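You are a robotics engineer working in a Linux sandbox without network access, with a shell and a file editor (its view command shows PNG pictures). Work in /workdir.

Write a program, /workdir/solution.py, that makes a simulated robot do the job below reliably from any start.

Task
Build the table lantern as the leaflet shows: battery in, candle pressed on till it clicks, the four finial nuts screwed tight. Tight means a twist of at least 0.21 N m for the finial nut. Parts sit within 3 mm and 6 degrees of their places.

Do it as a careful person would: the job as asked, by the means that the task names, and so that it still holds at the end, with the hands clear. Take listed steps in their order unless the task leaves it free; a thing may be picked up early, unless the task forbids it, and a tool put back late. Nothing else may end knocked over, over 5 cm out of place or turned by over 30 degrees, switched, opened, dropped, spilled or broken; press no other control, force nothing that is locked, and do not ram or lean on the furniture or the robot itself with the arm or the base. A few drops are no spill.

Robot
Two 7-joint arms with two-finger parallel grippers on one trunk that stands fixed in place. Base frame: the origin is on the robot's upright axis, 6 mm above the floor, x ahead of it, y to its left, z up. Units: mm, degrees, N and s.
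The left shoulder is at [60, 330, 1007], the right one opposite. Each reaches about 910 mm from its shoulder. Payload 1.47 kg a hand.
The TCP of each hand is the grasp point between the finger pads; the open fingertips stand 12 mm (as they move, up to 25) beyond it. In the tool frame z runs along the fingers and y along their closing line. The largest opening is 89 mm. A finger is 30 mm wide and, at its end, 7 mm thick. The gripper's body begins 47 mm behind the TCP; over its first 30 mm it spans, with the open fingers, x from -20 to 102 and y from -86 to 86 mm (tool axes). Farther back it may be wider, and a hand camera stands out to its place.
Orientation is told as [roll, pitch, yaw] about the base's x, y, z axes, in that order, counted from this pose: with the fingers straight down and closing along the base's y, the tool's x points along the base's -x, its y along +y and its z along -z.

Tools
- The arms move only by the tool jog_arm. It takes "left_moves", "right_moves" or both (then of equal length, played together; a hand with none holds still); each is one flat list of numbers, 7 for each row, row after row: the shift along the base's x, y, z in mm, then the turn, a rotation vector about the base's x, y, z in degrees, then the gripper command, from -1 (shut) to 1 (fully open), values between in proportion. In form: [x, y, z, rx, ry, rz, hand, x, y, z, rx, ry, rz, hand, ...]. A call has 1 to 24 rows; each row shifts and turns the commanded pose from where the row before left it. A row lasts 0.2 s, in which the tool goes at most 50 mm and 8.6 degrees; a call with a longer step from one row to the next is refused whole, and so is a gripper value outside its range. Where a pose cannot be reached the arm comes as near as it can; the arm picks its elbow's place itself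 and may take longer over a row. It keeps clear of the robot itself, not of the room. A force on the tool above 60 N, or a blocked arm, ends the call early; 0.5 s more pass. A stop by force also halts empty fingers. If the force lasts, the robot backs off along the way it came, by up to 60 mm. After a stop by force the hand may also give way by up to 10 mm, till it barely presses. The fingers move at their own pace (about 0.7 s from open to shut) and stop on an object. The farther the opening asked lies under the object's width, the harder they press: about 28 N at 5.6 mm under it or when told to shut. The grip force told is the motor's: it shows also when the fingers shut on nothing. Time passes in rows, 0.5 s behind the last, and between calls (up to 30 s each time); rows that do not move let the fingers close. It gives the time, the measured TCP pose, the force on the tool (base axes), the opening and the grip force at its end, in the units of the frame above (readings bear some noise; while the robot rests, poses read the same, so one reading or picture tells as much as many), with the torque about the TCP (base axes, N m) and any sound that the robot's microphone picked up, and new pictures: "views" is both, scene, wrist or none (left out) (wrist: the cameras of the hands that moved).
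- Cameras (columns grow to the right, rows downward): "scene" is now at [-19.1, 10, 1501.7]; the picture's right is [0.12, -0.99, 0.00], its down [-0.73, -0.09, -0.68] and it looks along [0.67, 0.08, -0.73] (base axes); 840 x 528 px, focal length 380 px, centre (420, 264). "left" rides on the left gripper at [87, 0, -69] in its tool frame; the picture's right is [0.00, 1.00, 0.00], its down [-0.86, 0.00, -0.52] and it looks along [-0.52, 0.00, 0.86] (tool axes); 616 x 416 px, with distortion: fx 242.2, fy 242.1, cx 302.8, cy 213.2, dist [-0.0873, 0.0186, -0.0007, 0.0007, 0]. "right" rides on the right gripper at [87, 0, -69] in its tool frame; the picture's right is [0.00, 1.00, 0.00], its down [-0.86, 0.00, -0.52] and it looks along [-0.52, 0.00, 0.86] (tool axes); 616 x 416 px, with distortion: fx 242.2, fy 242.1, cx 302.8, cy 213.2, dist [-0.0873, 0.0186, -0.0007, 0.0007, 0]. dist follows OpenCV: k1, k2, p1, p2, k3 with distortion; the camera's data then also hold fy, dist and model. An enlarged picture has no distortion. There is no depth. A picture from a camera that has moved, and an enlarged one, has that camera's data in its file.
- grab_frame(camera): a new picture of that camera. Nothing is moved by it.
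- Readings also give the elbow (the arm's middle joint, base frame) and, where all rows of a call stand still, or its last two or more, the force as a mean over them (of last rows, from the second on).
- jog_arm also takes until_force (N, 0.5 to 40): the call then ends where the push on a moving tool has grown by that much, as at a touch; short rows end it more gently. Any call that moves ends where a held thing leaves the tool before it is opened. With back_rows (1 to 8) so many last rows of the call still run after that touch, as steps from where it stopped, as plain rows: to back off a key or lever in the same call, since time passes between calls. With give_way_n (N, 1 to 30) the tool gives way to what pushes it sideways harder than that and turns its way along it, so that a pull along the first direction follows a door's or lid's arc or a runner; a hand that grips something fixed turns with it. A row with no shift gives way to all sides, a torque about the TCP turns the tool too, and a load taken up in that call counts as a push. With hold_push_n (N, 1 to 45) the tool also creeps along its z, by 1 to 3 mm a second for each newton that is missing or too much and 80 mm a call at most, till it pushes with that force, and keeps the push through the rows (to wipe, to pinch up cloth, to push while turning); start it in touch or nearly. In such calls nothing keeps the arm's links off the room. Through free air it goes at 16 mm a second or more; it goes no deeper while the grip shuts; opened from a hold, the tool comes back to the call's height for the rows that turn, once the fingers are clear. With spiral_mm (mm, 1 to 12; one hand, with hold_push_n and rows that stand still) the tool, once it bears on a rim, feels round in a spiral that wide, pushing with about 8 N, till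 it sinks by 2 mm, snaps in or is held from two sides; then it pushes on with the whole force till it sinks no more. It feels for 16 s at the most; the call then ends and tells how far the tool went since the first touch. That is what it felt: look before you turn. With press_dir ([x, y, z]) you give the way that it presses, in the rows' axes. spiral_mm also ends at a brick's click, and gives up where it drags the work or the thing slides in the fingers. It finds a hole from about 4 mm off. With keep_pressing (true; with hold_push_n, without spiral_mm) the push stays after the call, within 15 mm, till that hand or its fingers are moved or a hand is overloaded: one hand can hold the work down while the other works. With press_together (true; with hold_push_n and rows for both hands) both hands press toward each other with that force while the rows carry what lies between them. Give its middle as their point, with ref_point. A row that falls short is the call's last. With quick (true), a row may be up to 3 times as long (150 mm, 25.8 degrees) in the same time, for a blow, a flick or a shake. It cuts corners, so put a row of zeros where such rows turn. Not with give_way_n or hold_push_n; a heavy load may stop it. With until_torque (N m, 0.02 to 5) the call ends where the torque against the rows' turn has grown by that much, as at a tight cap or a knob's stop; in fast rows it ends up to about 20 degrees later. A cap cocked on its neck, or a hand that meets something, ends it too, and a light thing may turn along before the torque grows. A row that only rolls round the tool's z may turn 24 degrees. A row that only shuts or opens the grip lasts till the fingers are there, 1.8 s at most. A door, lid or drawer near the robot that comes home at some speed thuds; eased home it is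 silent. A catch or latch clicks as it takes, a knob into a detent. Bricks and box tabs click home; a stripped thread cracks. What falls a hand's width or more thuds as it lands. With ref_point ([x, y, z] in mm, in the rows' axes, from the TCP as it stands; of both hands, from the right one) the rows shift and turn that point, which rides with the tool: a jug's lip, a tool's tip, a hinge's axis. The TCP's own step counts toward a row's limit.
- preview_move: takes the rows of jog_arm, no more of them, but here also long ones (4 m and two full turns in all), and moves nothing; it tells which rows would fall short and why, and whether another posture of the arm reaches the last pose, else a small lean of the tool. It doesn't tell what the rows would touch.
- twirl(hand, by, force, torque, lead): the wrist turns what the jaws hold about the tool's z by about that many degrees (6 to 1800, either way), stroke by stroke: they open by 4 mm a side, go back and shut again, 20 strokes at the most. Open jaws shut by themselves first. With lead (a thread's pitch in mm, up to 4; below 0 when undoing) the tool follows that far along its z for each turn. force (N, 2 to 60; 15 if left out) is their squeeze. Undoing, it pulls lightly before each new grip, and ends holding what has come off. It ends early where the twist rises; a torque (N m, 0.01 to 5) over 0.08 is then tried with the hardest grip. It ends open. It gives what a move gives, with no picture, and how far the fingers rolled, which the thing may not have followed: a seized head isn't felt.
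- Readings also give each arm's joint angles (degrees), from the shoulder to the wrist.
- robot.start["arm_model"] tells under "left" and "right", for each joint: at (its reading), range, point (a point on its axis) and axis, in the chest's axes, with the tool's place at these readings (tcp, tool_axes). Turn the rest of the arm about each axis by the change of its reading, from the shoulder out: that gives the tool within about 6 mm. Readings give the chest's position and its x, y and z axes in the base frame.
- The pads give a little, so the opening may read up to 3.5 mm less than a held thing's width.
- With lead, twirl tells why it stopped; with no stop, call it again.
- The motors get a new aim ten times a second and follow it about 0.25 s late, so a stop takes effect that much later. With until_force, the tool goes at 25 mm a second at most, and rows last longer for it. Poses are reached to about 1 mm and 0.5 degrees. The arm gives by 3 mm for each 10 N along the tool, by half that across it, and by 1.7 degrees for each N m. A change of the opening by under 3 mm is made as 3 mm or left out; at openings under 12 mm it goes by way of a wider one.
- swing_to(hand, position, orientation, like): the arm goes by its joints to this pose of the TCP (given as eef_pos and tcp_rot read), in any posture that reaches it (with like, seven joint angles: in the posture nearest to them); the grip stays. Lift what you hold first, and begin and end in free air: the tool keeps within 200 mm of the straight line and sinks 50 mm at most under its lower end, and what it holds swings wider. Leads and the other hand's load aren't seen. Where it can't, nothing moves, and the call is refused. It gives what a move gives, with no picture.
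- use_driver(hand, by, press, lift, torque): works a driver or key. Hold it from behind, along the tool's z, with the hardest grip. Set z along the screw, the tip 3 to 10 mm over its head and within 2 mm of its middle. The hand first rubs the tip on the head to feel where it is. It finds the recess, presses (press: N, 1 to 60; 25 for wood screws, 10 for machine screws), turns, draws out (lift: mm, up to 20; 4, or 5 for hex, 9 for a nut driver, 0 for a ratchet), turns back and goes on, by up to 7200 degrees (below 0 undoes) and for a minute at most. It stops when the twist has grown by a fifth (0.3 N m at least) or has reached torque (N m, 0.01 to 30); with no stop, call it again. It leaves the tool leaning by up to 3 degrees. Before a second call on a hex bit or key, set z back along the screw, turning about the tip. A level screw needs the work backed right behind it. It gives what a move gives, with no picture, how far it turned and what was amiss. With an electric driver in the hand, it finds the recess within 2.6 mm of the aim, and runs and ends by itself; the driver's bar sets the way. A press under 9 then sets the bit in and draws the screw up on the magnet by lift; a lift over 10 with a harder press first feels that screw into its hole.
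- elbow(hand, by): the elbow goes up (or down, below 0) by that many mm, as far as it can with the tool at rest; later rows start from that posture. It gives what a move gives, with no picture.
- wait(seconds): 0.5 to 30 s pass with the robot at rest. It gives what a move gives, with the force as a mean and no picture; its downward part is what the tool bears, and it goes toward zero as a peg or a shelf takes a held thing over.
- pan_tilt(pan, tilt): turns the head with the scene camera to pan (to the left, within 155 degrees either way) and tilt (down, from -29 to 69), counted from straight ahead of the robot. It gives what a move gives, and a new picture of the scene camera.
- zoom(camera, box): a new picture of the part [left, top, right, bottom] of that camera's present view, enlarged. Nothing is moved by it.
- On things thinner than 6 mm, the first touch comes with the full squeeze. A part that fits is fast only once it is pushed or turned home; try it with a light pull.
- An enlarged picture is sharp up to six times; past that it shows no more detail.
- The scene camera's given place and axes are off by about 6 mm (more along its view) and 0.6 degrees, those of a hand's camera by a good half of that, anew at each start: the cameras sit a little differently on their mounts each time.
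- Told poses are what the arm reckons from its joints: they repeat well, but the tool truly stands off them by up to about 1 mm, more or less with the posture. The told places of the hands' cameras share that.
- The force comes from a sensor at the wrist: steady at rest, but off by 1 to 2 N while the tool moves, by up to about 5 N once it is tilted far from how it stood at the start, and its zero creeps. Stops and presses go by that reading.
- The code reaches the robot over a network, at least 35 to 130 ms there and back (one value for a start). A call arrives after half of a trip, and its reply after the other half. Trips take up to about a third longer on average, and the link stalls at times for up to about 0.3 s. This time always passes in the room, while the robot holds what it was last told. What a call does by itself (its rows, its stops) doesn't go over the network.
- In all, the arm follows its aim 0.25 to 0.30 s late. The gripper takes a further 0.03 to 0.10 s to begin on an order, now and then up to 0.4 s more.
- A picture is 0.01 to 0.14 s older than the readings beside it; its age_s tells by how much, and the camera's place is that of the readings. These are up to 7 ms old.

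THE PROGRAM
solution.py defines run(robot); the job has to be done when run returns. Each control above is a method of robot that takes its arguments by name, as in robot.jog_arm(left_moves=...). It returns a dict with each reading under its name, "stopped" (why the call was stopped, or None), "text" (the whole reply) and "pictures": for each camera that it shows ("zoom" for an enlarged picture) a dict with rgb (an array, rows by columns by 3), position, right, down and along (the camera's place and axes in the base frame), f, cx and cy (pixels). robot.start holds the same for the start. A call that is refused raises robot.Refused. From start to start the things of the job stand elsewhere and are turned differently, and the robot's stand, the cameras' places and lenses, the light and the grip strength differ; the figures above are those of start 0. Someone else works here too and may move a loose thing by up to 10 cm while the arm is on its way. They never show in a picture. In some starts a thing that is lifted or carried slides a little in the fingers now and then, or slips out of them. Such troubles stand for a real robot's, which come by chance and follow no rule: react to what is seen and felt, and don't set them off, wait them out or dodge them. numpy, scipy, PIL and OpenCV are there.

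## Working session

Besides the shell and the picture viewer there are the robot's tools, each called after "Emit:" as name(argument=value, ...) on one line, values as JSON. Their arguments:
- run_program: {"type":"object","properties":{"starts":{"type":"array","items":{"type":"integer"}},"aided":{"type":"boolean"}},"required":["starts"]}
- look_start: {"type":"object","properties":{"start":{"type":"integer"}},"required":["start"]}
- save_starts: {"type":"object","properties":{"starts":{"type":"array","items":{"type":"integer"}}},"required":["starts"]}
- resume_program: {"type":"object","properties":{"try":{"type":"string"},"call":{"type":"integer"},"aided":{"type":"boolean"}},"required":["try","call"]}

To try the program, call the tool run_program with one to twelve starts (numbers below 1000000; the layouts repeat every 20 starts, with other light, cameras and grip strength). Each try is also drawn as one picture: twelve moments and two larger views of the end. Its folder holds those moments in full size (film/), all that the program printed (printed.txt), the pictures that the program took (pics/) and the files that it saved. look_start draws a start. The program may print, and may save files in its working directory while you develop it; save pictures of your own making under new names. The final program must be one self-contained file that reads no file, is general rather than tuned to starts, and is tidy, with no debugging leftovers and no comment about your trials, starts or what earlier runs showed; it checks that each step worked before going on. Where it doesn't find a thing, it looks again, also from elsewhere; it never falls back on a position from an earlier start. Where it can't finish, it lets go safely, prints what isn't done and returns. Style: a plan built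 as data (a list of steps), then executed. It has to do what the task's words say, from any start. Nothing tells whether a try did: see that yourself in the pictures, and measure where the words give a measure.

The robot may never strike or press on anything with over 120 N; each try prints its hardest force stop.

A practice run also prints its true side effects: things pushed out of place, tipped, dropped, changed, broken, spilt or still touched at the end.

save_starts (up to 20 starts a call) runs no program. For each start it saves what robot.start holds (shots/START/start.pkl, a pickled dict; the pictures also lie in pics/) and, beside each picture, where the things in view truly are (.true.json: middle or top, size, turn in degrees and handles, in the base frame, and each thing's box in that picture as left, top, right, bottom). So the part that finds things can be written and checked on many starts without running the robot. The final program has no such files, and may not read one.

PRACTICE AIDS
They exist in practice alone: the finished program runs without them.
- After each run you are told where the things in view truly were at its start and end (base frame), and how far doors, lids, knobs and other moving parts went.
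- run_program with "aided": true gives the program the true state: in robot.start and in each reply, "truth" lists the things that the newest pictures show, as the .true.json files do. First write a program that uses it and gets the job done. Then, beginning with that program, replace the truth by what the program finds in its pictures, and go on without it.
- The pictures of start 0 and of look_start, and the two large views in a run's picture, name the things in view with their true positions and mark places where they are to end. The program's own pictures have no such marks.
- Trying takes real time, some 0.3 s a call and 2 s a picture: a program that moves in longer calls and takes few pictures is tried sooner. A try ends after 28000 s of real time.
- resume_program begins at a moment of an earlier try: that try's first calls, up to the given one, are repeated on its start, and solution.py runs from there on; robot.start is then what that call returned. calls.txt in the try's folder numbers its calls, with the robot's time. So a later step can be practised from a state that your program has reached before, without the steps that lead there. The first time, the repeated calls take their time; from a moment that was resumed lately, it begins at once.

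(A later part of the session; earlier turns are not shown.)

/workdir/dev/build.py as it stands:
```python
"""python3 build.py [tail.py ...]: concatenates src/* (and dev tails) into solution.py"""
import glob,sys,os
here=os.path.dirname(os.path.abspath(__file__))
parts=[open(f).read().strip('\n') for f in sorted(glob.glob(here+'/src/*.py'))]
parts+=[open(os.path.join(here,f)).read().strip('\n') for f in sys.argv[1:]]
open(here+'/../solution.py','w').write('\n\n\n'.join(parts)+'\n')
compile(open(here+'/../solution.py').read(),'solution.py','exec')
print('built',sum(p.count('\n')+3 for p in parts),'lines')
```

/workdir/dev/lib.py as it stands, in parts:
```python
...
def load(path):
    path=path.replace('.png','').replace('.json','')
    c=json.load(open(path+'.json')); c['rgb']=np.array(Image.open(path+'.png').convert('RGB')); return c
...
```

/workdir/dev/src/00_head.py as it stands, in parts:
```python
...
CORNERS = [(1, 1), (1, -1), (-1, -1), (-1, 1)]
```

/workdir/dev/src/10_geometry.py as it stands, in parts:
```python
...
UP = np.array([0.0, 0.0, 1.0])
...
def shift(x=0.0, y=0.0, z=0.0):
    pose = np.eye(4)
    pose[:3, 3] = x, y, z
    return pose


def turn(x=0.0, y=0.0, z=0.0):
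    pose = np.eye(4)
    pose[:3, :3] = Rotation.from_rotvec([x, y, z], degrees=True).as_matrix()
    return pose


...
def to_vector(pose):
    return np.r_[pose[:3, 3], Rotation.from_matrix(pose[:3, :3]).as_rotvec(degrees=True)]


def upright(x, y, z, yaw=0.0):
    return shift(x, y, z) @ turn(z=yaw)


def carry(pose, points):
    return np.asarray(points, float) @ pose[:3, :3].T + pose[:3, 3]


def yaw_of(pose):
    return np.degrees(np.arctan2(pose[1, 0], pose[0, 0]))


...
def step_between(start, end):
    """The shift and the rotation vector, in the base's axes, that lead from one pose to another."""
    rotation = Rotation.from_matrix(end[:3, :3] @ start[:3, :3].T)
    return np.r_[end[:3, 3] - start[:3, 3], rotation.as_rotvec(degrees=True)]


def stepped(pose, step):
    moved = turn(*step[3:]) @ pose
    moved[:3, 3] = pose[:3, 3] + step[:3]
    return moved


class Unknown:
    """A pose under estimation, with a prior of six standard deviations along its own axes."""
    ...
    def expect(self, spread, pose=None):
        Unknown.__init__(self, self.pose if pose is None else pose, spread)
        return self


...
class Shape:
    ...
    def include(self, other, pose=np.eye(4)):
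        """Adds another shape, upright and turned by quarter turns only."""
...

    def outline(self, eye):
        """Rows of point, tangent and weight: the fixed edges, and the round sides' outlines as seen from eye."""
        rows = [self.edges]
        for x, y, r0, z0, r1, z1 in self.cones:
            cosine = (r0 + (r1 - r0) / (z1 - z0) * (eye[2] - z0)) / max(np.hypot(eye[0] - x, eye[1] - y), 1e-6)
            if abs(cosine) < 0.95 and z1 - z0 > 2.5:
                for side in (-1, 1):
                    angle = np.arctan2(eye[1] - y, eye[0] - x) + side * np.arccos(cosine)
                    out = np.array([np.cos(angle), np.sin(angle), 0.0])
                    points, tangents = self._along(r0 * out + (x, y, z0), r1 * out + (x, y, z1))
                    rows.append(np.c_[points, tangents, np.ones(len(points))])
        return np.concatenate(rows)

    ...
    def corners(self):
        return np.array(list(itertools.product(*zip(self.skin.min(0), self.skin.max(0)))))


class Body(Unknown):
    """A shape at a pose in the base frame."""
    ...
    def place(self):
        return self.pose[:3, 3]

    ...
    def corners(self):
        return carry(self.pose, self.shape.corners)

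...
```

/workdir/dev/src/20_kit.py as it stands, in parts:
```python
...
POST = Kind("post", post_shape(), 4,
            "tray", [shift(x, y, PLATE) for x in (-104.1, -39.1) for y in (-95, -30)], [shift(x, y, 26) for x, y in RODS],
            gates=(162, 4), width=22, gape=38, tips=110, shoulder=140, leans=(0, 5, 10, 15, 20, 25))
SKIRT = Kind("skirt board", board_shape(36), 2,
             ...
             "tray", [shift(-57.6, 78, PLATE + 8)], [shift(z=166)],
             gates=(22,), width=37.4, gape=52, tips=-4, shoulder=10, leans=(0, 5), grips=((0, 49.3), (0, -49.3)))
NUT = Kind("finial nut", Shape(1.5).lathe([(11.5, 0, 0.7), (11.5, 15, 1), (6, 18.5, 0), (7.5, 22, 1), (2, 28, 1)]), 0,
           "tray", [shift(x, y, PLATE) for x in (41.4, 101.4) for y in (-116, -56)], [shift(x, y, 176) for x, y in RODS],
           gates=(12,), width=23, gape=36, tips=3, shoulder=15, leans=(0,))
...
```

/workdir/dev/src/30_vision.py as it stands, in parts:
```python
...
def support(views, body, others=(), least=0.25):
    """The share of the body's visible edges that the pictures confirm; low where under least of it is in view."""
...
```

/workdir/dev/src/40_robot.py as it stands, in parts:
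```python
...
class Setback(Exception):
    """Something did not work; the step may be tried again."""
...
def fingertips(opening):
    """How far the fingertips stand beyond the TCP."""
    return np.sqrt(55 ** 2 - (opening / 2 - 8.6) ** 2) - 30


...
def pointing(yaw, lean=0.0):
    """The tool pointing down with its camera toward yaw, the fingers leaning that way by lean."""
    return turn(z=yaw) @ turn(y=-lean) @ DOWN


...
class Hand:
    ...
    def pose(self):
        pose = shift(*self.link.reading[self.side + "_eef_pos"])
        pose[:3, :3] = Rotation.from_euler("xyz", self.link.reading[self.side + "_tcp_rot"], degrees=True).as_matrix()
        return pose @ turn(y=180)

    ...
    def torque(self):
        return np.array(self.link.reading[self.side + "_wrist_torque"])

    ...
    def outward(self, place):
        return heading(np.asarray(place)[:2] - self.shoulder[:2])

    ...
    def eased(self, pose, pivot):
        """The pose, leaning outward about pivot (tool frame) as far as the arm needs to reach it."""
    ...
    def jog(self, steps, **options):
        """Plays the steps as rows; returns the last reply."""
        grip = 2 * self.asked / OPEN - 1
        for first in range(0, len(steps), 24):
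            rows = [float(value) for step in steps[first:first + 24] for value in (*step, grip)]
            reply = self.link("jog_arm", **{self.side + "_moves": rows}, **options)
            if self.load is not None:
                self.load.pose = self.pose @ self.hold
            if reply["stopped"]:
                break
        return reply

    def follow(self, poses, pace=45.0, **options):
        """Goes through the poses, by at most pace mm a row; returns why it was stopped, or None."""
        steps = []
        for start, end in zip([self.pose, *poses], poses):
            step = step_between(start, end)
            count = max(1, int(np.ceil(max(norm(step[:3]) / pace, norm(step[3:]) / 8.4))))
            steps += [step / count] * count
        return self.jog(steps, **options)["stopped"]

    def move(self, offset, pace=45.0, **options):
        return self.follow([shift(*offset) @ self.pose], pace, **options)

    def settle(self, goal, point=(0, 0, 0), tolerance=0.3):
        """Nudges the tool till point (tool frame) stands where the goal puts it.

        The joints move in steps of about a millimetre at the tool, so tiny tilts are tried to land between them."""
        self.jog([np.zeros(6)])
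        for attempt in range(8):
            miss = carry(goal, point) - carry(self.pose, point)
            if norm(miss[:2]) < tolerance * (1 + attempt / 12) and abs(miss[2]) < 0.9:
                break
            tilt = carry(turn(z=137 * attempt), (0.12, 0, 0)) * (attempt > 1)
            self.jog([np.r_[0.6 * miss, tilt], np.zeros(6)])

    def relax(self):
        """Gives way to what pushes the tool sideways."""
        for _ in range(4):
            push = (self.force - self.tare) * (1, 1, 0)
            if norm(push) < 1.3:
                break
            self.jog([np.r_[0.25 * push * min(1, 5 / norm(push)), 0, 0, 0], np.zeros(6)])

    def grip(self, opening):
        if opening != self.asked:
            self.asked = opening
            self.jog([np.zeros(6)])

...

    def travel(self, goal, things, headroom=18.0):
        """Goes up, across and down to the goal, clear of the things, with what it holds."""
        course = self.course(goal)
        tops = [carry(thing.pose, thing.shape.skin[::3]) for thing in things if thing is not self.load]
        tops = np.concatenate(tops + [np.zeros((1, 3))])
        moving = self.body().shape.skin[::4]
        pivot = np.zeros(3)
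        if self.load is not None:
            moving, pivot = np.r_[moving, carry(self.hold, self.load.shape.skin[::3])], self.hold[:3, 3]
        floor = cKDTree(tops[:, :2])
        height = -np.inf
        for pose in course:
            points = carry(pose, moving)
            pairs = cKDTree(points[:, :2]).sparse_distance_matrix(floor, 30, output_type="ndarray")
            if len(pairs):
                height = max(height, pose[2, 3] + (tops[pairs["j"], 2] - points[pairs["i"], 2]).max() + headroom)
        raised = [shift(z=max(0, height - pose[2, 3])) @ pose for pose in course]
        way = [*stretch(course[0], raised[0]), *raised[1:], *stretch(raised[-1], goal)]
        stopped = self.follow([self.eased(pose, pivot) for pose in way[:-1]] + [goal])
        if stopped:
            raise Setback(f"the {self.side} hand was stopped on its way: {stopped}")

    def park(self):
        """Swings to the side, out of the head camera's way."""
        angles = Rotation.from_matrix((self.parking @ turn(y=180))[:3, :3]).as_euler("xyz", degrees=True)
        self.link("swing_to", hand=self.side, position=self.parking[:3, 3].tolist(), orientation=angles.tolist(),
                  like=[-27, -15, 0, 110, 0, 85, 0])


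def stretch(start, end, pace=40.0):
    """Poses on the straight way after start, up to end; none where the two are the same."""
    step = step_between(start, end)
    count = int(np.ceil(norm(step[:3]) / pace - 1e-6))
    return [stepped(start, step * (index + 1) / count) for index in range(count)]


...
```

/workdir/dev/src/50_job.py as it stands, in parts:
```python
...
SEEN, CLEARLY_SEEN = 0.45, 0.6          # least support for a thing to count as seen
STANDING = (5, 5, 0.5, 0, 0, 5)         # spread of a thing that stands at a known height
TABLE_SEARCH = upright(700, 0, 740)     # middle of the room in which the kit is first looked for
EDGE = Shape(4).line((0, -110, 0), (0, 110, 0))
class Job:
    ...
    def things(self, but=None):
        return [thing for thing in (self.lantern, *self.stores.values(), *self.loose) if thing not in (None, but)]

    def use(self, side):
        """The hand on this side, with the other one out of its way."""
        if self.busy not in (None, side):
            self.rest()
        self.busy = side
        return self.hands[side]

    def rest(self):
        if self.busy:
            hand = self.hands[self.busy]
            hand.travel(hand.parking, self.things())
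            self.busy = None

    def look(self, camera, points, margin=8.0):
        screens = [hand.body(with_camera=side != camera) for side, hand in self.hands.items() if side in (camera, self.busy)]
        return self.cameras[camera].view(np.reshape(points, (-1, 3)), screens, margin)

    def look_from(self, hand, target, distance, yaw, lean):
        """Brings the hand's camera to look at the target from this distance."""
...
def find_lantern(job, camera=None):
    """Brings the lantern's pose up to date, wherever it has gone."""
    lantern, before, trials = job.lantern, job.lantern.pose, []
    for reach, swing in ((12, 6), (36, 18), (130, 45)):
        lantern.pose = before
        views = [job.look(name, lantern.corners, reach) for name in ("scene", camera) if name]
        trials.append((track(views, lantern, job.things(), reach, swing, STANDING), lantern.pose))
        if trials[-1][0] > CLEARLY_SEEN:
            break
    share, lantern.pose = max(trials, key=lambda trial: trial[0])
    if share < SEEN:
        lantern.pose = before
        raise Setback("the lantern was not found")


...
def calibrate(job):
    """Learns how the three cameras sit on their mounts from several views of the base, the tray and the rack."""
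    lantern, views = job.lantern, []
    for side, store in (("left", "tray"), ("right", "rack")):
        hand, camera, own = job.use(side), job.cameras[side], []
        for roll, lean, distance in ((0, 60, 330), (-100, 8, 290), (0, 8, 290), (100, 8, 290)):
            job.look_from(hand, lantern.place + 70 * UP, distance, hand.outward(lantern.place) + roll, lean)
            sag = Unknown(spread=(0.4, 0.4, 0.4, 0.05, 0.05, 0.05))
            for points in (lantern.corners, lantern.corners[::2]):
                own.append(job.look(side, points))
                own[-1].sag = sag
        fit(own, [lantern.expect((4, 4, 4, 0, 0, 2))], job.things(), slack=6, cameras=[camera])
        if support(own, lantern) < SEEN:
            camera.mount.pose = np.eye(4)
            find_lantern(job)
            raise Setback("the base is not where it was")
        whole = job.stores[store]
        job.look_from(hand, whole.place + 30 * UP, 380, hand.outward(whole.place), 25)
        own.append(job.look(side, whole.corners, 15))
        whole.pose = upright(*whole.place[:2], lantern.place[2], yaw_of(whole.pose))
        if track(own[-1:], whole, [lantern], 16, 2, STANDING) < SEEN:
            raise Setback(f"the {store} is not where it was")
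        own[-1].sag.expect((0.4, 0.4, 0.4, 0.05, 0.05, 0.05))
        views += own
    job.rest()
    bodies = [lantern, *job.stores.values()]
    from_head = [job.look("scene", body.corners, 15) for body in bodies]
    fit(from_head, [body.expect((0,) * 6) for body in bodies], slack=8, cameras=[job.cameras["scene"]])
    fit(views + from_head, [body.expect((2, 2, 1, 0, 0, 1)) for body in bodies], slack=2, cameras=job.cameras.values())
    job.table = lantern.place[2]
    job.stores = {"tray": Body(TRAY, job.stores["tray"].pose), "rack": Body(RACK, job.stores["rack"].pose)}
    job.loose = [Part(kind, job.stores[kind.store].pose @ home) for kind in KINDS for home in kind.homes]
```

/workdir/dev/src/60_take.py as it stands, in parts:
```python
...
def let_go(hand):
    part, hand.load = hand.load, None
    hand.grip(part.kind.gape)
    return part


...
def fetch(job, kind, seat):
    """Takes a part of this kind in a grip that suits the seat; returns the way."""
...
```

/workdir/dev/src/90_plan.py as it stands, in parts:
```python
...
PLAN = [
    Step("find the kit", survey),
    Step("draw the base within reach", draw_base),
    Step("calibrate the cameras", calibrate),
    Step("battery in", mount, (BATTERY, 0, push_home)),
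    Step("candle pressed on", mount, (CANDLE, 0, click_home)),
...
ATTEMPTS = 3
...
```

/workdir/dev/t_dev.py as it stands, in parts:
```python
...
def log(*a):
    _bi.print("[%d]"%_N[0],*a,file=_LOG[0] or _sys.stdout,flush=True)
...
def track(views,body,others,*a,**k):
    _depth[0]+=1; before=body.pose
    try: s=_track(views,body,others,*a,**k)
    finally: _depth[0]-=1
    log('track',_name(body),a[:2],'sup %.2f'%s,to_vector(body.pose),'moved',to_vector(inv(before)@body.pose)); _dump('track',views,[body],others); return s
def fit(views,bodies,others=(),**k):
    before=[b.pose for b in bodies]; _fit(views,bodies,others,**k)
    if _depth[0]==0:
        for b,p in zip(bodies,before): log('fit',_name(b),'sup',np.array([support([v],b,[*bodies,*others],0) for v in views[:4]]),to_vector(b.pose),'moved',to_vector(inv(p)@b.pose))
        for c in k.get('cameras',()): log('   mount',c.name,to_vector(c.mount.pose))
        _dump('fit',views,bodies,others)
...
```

View /tmp/m.png

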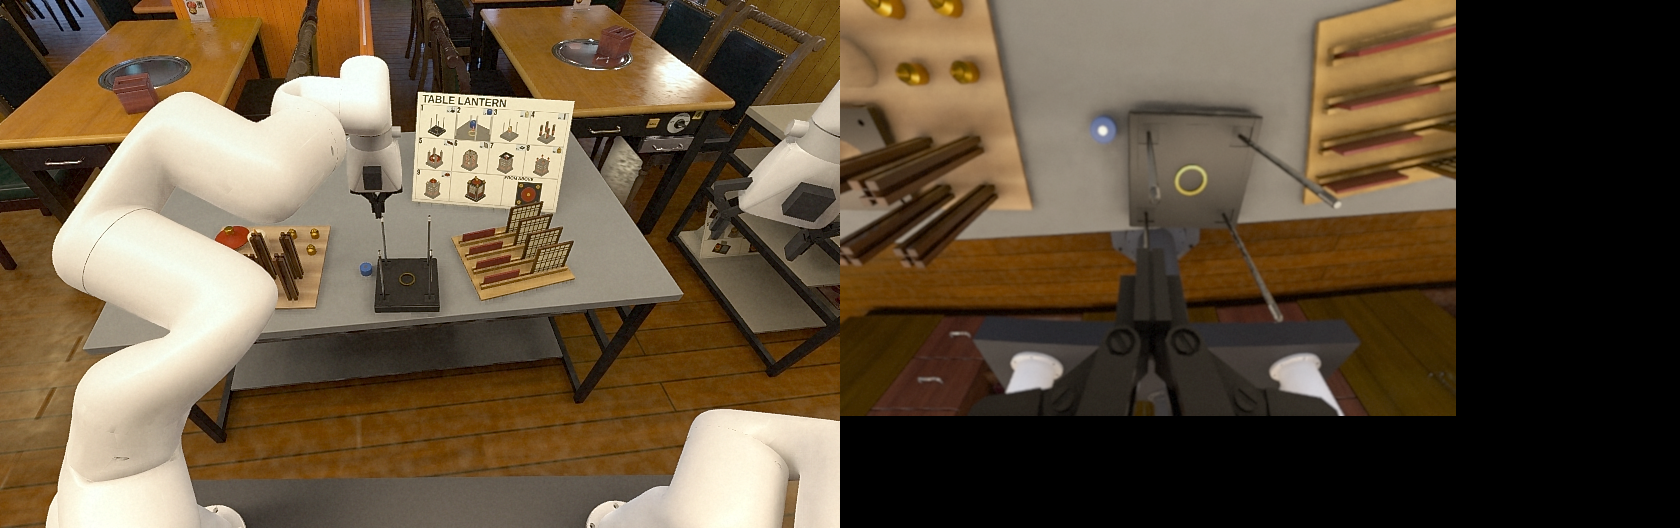

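```bash
cd /workdir/dev; python3 - <<'E'
p='src/40_robot.py'; s=open(p).read()
s=s.replace('''        """Plays the steps as rows; returns the last reply."""''','''        """Plays the steps as rows; returns why they were cut short, or None."""''')
s=s.replace('''            if self.load is not None:
                self.load.pose = self.pose @ self.hold
            if reply["stopped"]:
                break
        return reply
''','''            if self.load is not None:
                self.load.pose = self.pose @ self.hold
                if self.opening < self.load.kind.width - 4 and self.asked == 0:
                    raise Setback(f"the {self.load.kind.name} has slipped out of the fingers")
            if reply["stopped"] or "out of reach" in reply["text"]:
                return reply["stopped"] or "out of reach"
        return None
''')
s=s.replace('''        return self.jog(steps, **options)["stopped"]''','''        return self.jog(steps, **options)''').replace('"""Goes through the poses, by at most pace mm a row; returns why it was stopped, or None."""','"""Goes through the poses, by at most pace mm a row."""')
s=s.replace('''            if norm(miss[:2]) < tolerance''','''            if norm(miss) > 8:
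                raise Setback(f"the {self.side} hand does not get to its place")
            if norm(miss[:2]) < tolerance''')
s=s.replace('''    def travel(self, goal, things, headroom=18.0):
        """Goes up, across and down to the goal, clear of the things, with what it holds."""''','''    def cross(self, goal, things, headroom=18.0):
        """Goes up, across and down to the goal, clear of the things, with what it holds; tells whether it got there."""''')
a=s.index("        if stopped:\n            raise Setback(f\"the {self.side} hand was stopped"); b=s.index("        angles = Rotation.from_matrix((self.parking")
s=s[:a]+'''        if stopped not in (None, "out of reach"):
            raise Setback(f"the {self.side} hand was stopped on its way: {stopped}")
        return norm(step_between(self.pose, goal)) < 5

    def travel(self, goal, things):
        """Goes to the goal; where a joint comes to its end, it unfolds the arm at the side and tries anew."""
        if not self.cross(goal, things):
            self.cross(self.parking, things)
            self.park()
            if not self.cross(goal, things):
                raise Setback(f"the {self.side} hand does not get to its place")

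    def park(self):
        """Swings to the side, out of the head camera's way, and into the arm's usual posture."""
'''+s[b:]
s=s.replace('''    def grip(self, opening):''','''    def press(self, force, done=lambda: False):
        """Presses straight down, a little harder each time, till it is done or has reached the force; then eases off."""
        for _ in range(30):
            push = self.force - self.tare
            if done() or push[2] > force or norm(self.force) > 54:
                break
            self.jog([np.r_[0.25 * push[:2], -2, 0, 0, 0], np.zeros(6)])
        log("pressed", self.force - self.tare, self.link.sounds)
        for _ in range(4):
            push = self.force - self.tare
            if push[2] > 3:
                self.jog([np.r_[push * (0.2, 0.2, 0.25), 0, 0, 0], np.zeros(6)])

    def grip(self, opening):''')
open(p,'w').write(s)

p='src/50_job.py'; s=open(p).read()
s=s.replace('''            hand.travel(hand.parking, self.things())
''','''            hand.cross(hand.parking, self.things())
            hand.park()
''')
s=s.replace('''        if trials[-1][0] > CLEARLY_SEEN:
            break
''','''        agreed = len(trials) > 1 and norm(step_between(trials[-2][1], lantern.pose)) < 3
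        if trials[-1][0] > (SEEN if agreed else CLEARLY_SEEN):
            break
''')
a=s.index("        hand, camera, own = job.use(side)"); b=s.index("        whole.pose = upright(*whole.place[:2]")
s=s[:a]+'''        hand, camera, whole, own = job.use(side), job.cameras[side], job.stores[store], []
        job.look_from(hand, whole.place + 30 * UP, 380, hand.outward(whole.place), 25)
        of_store = job.look(side, whole.corners, 20)
        for roll, lean, distance in ((-100, 8, 290), (100, 8, 290), (0, 8, 290), (0, 60, 330)):
            job.look_from(hand, lantern.place + 70 * UP, distance, hand.outward(lantern.place) + roll, lean)
            sag = Unknown(spread=SAG)
            for points in (lantern.corners, lantern.corners[::2]):
                own.append(job.look(side, points))
                own[-1].sag = sag
        fit(own, [lantern.expect((4, 4, 4, 0, 0, 2))], job.things(), slack=6, cameras=[camera])
        if support(own, lantern) < SEEN:
            camera.mount.pose = np.eye(4)
            job.rest()
            find_lantern(job)
            raise Setback("the base is not where it was")
'''+s[b:]
s=s.replace("track(own[-1:], whole,","track([of_store], whole,").replace('''        own[-1].sag.expect((0.4, 0.4, 0.4, 0.05, 0.05, 0.05))
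        views += own
''','''        of_store.sag.expect(SAG)
        views += [*own, of_store]
''')
s=s.replace('''TABLE_SEARCH =''','''SAG = (0.4, 0.4, 0.4, 0.05, 0.05, 0.05)  # spread of a hand's camera about its told pose
TABLE_SEARCH =''')
open(p,'w').write(s)

p='src/10_geometry.py'; s=open(p).read()
s=s.replace('''    def outline(self, eye):''','''    def between(self, low, high):
        """The same solids with only those edges that lie between these two corners."""
        shape = Shape().include(self)
        shape.edges = self.edges[((self.edges[:, :3] > low) & (self.edges[:, :3] < high)).all(1)]
        shape.cones = [(x, y, r0, max(z0, low[2]) if r0 == r1 else z0, r1, z1) for x, y, r0, z0, r1, z1 in self.cones
                       if low[0] < x < high[0] and low[1] < y < high[1] and low[2] < z1 < high[2]]
        return shape

    def outline(self, eye):''')
open(p,'w').write(s)

p='src/20_kit.py'; s=open(p).read()
s=s.replace("gates=(162, 4)","gates=(162, 149, 4)").replace("gates=(22,)","gates=(22, 9)")
open(p,'w').write(s)
E
cat > src/70_seat.py <<'E'
# ---------------------------------------------------------------- seating a part

TIGHT = 0.21        # N m
FIRM = 48.0         # N, enough for any push fit
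LOOPS = (1.0, 1.5, 2.0, 1.2, 2.5, 1.5, 3.0)     # radii with which a blocked part feels for its way


def sight_load(job, hand, seat, close):
    """Measures the held part and the lantern in the same two pictures; from close by, only the mouth of the guide counts."""
    part, lantern = hand.load, job.lantern
    job.link("wait", seconds=0.5)
    part.pose = hand.pose @ hand.hold
    mouth = carry(seat @ shift(z=part.kind.gates[0]), part.shape.corners[::2])
    around = np.r_[part.corners, carry(lantern.pose, mouth)]
    views = [job.look(hand.side, np.r_[around[:8:2], around[8:]] if close else around, 14), job.look("scene", around, 30)]
    views[1].sag.expect((0.7, 0.7, 0.7, 0, 0, 0))
    free = 0.3 if close else 1.0
    part.expect(free * np.array([2, 2, 2, 1.5, 1.5, 1.5 * (part.kind.fold > 0)]))
    lantern.expect((1, 1, 0.6, 0, 0, 0.4))
    fit(views, [part, lantern], job.loose, slack=1.5 if close else 3)
    if close:
        near = Body(lantern.shape.between(mouth.min(0) - 20, mouth.max(0) + 20), lantern.pose, (1, 1, 1, 0, 0, 0.3))
        fit(views, [part, near], job.loose, slack=1.2)
        lantern.pose = near.pose
    hand.hold = inv(hand.pose) @ part.pose


def height_over(job, part, seat):
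    return (inv(job.lantern.pose @ seat) @ part.pose)[2, 3]


def tool_over(job, hand, seat, height):
    """The tool's pose that holds its load this high over the seat."""
    return hand.eased(job.lantern.pose @ seat @ shift(z=height) @ inv(hand.hold), hand.hold[:3, 3])


def bring_over(job, hand, seat):
    """Sets the held part exactly over the mouth of its guide."""
    kind = hand.load.kind
    clear = job.lantern.shape.corners[-1, 2] + 18 - seat[2, 3]
    hand.travel(tool_over(job, hand, seat, clear), job.things())
    sight_load(job, hand, seat, close=False)
    if hand.follow([tool_over(job, hand, seat, height) for height in np.linspace(clear, kind.gates[0] + 14, 5)], 5, until_force=5):
        raise Setback(f"the {kind.name} met something on its way down")
    sight_load(job, hand, seat, close=True)
    goal = tool_over(job, hand, seat, kind.gates[0] + 2.5)
    hand.follow([goal], 4)
    hand.settle(goal, hand.hold[:3, 3])
    hand.tare = hand.force
    log("aimed", to_vector(inv(job.lantern.pose @ seat) @ hand.load.pose))


def wriggle(hand, radius, guided):
    """Presses lightly and leads the held part's foot round a small loop; a guided part is swayed about the grip."""
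    start, foot = hand.pose, hand.load.place
    size = norm(hand.load.shape.corners[-1, :2])
    poses = []
    for index in range(11):
        offset = carry(turn(z=45 * index + 100 * radius), (radius * (0 < index < 10), 0, 0))
        twist = min(30 * radius / size, 2.5) * np.sin(0.4 * np.pi * index) * (hand.load.kind.fold > 0)
        sway = np.degrees(np.cross(offset, UP) / (start[2, 3] - foot[2])) if guided else np.zeros(3)
        poses.append(stepped(start, np.r_[offset * (not guided) - 2 * UP, sway + twist * UP]))
    hand.follow(poses)


def lower(job, hand, seat, goal, beyond=0.0):
    """Lowers the held part to the goal's height over its seat, slowly at each gate, feeling for the way where it is blocked."""
    part, blocked_at, tries = hand.load, np.inf, 0
    while True:
        hand.relax()
        height, steps = height_over(job, part, seat), []
        while height > goal - beyond or not steps:
            pace = 1 if any(-2 < height - gate < 8 for gate in (*part.kind.gates, 0)) else min(5, max(1, height - goal))
            steps.append(np.r_[0, 0, -pace, 0, 0, 0])
            height -= pace
        hand.jog(steps, until_force=3.5)
        height = height_over(job, part, seat)
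        log("lower", goal, to_vector(inv(job.lantern.pose @ seat) @ part.pose), hand.force - hand.tare)
        if height < goal + 2:
            return
        blocked_at, tries = height, 0 if height < blocked_at - 2 else tries + 1
        if tries == len(LOOPS):
            raise Setback(f"the {part.kind.name} does not go in")
        hand.relax()
        wriggle(hand, LOOPS[tries], guided=part.kind is POST and height < 60)


def press_on_top(job, hand, part, seat, opening, top, done=lambda: False):
    """Lets the part go and presses on it, top mm above its underside, with the fingertips."""
    let_go(hand)
    touch = job.lantern.pose @ seat @ shift(z=top) @ pointing(yaw_of(inv(job.lantern.pose @ seat) @ hand.pose))
    touch = hand.eased(touch @ shift(z=-fingertips(opening)), (0, 0, fingertips(opening)))
    hand.follow([shift(z=10) @ touch], 10)
    hand.grip(opening)
    hand.settle(shift(z=10) @ touch, tolerance=0.6)
    hand.tare = hand.force
    hand.move((0, 0, -13), 1.5, until_force=4)
    log("touched", hand.pose[2, 3] - touch[2, 3])
    hand.press(FIRM, done)
    log("after", hand.pose[2, 3] - touch[2, 3])
    hand.move((0, 0, 8), 4)


def set_home(job, hand, seat, fall):
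    """Guides the part down to its seat, or as far as the hand can follow it."""
    lower(job, hand, seat, fall, beyond=0 if fall else 4)


def push_home(job, hand, seat, fall):
    """Starts the battery in its tight ring and presses it down."""
    hand.move((0, 0, -5), 1, until_force=3)
    hand.press(14)
    log("pushed", to_vector(inv(job.lantern.pose @ seat) @ hand.load.pose))
    press_on_top(job, hand, hand.load, seat, opening=0, top=21)


def click_home(job, hand, seat, fall):
    """Presses the candle on till it clicks."""
    part, sounds = hand.load, job.link.sounds
    lower(job, hand, seat, 2, beyond=2)
    sounds.clear()
    hand.press(22, lambda: sounds)
    if not sounds:
        press_on_top(job, hand, part, seat, opening=20, top=55, done=lambda: sounds)
    if not sounds:
        raise Setback("the candle does not click")


def tighten(hand):
    """Turns the nut on by small steps with the hardest grip; returns the twist that it has borne."""
    if hand.roll(hand.pose) < -90:
        hand.follow([hand.pose @ turn(z=-90)])
    tare, twists, best = hand.torque[2], [], 0.0
    hand.grip(0)
    while len(twists) < 14 and best < TIGHT + 0.09:
        hand.jog([np.r_[0, 0, 0, 3 * hand.pose[:3, 2]], np.zeros(6), np.zeros(6)])
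        twists.append(hand.torque[2] - tare)
        best = max(best, sum(twists[-3:]) / 3)
    log("twists", np.array(twists), best)
    hand.grip(NUT.gape)
    return best


def screw_home(job, hand, seat, fall):
    """Runs the nut down its thread and tightens it."""
    lower(job, hand, seat, NUT.gates[0] - 4, beyond=4)
    hand.load, hand.asked = None, NUT.gape
    for _ in range(6):
        if job.link("twirl", hand=hand.side, by=1800, force=20, torque=0.15, lead=1.0)["stopped"]:
            if tighten(hand) >= TIGHT + 0.02:
                return
    raise Setback("the nut does not get tight")


def check_seated(job, hand, part, seat):
    """Looks from above whether the part sits on its seat."""
    lantern = job.lantern
    clear = lantern.place[2] + max(lantern.shape.corners[-1, 2], seat[2, 3] + part.shape.corners[-1, 2]) + 45
    hand.follow([hand.eased(pose, (0, 0, 0)) for pose in stretch(hand.pose, shift(z=max(clear - hand.pose[2, 3], 10)) @ hand.pose)])
    job.link("wait", seconds=0.5)
    part.pose = lantern.pose @ seat
    views = [job.look(name, part.corners, 30) for name in (hand.side, "scene")]
    views[1].sag.expect((0.7, 0.7, 0.7, 0, 0, 0))
    fit(views, [part.expect((1, 1, 3, 1, 1, 2 * (part.kind.fold > 0))), lantern.expect((1, 1, 0.6, 0, 0, 0.4))], slack=3)
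    log("seated", part.kind.name, to_vector(inv(lantern.pose @ seat) @ part.pose), support(views, part, [lantern]))


def mount(job, kind, index, finish):
    """Fetches a part, seats it and checks it."""
    seat = kind.seats[index]
    way = fetch(job, kind, seat)
    hand = job.hands[kind.hand]
    part = hand.load
    bring_over(job, hand, seat @ way.put)
    finish(job, hand, seat @ way.put, way.fall)
    if hand.load is not None:
        let_go(hand)
    check_seated(job, hand, part, seat)
    job.lantern.shape = Shape().include(job.lantern.shape).include(kind.shape, seat)
E
cat > c.py <<'E'
_p0=perform
def perform(job,step):
    global ATTEMPTS
    i=PLAN.index(step); ATTEMPTS=3 if i<3 else 1
    ok=_p0(job,step)
    if not ok and i>=3:
        job.link('wait',seconds=1.0)
        for n in ('scene',job.busy or 'left'): job.link('grab_frame',camera=n)
        h=job.hands[job.busy or 'left']
        if h.opening>3 and h.load is not None: return False
        h.load=None; h.grip(30); job.rest(); job.look('scene',carry(TABLE_SEARCH,[(250*i,500*j,0) for i,j in CORNERS]))
        return True
    return ok
E
python3 build.py t_dev.py c.py
```

```text
built 1587 lines
```

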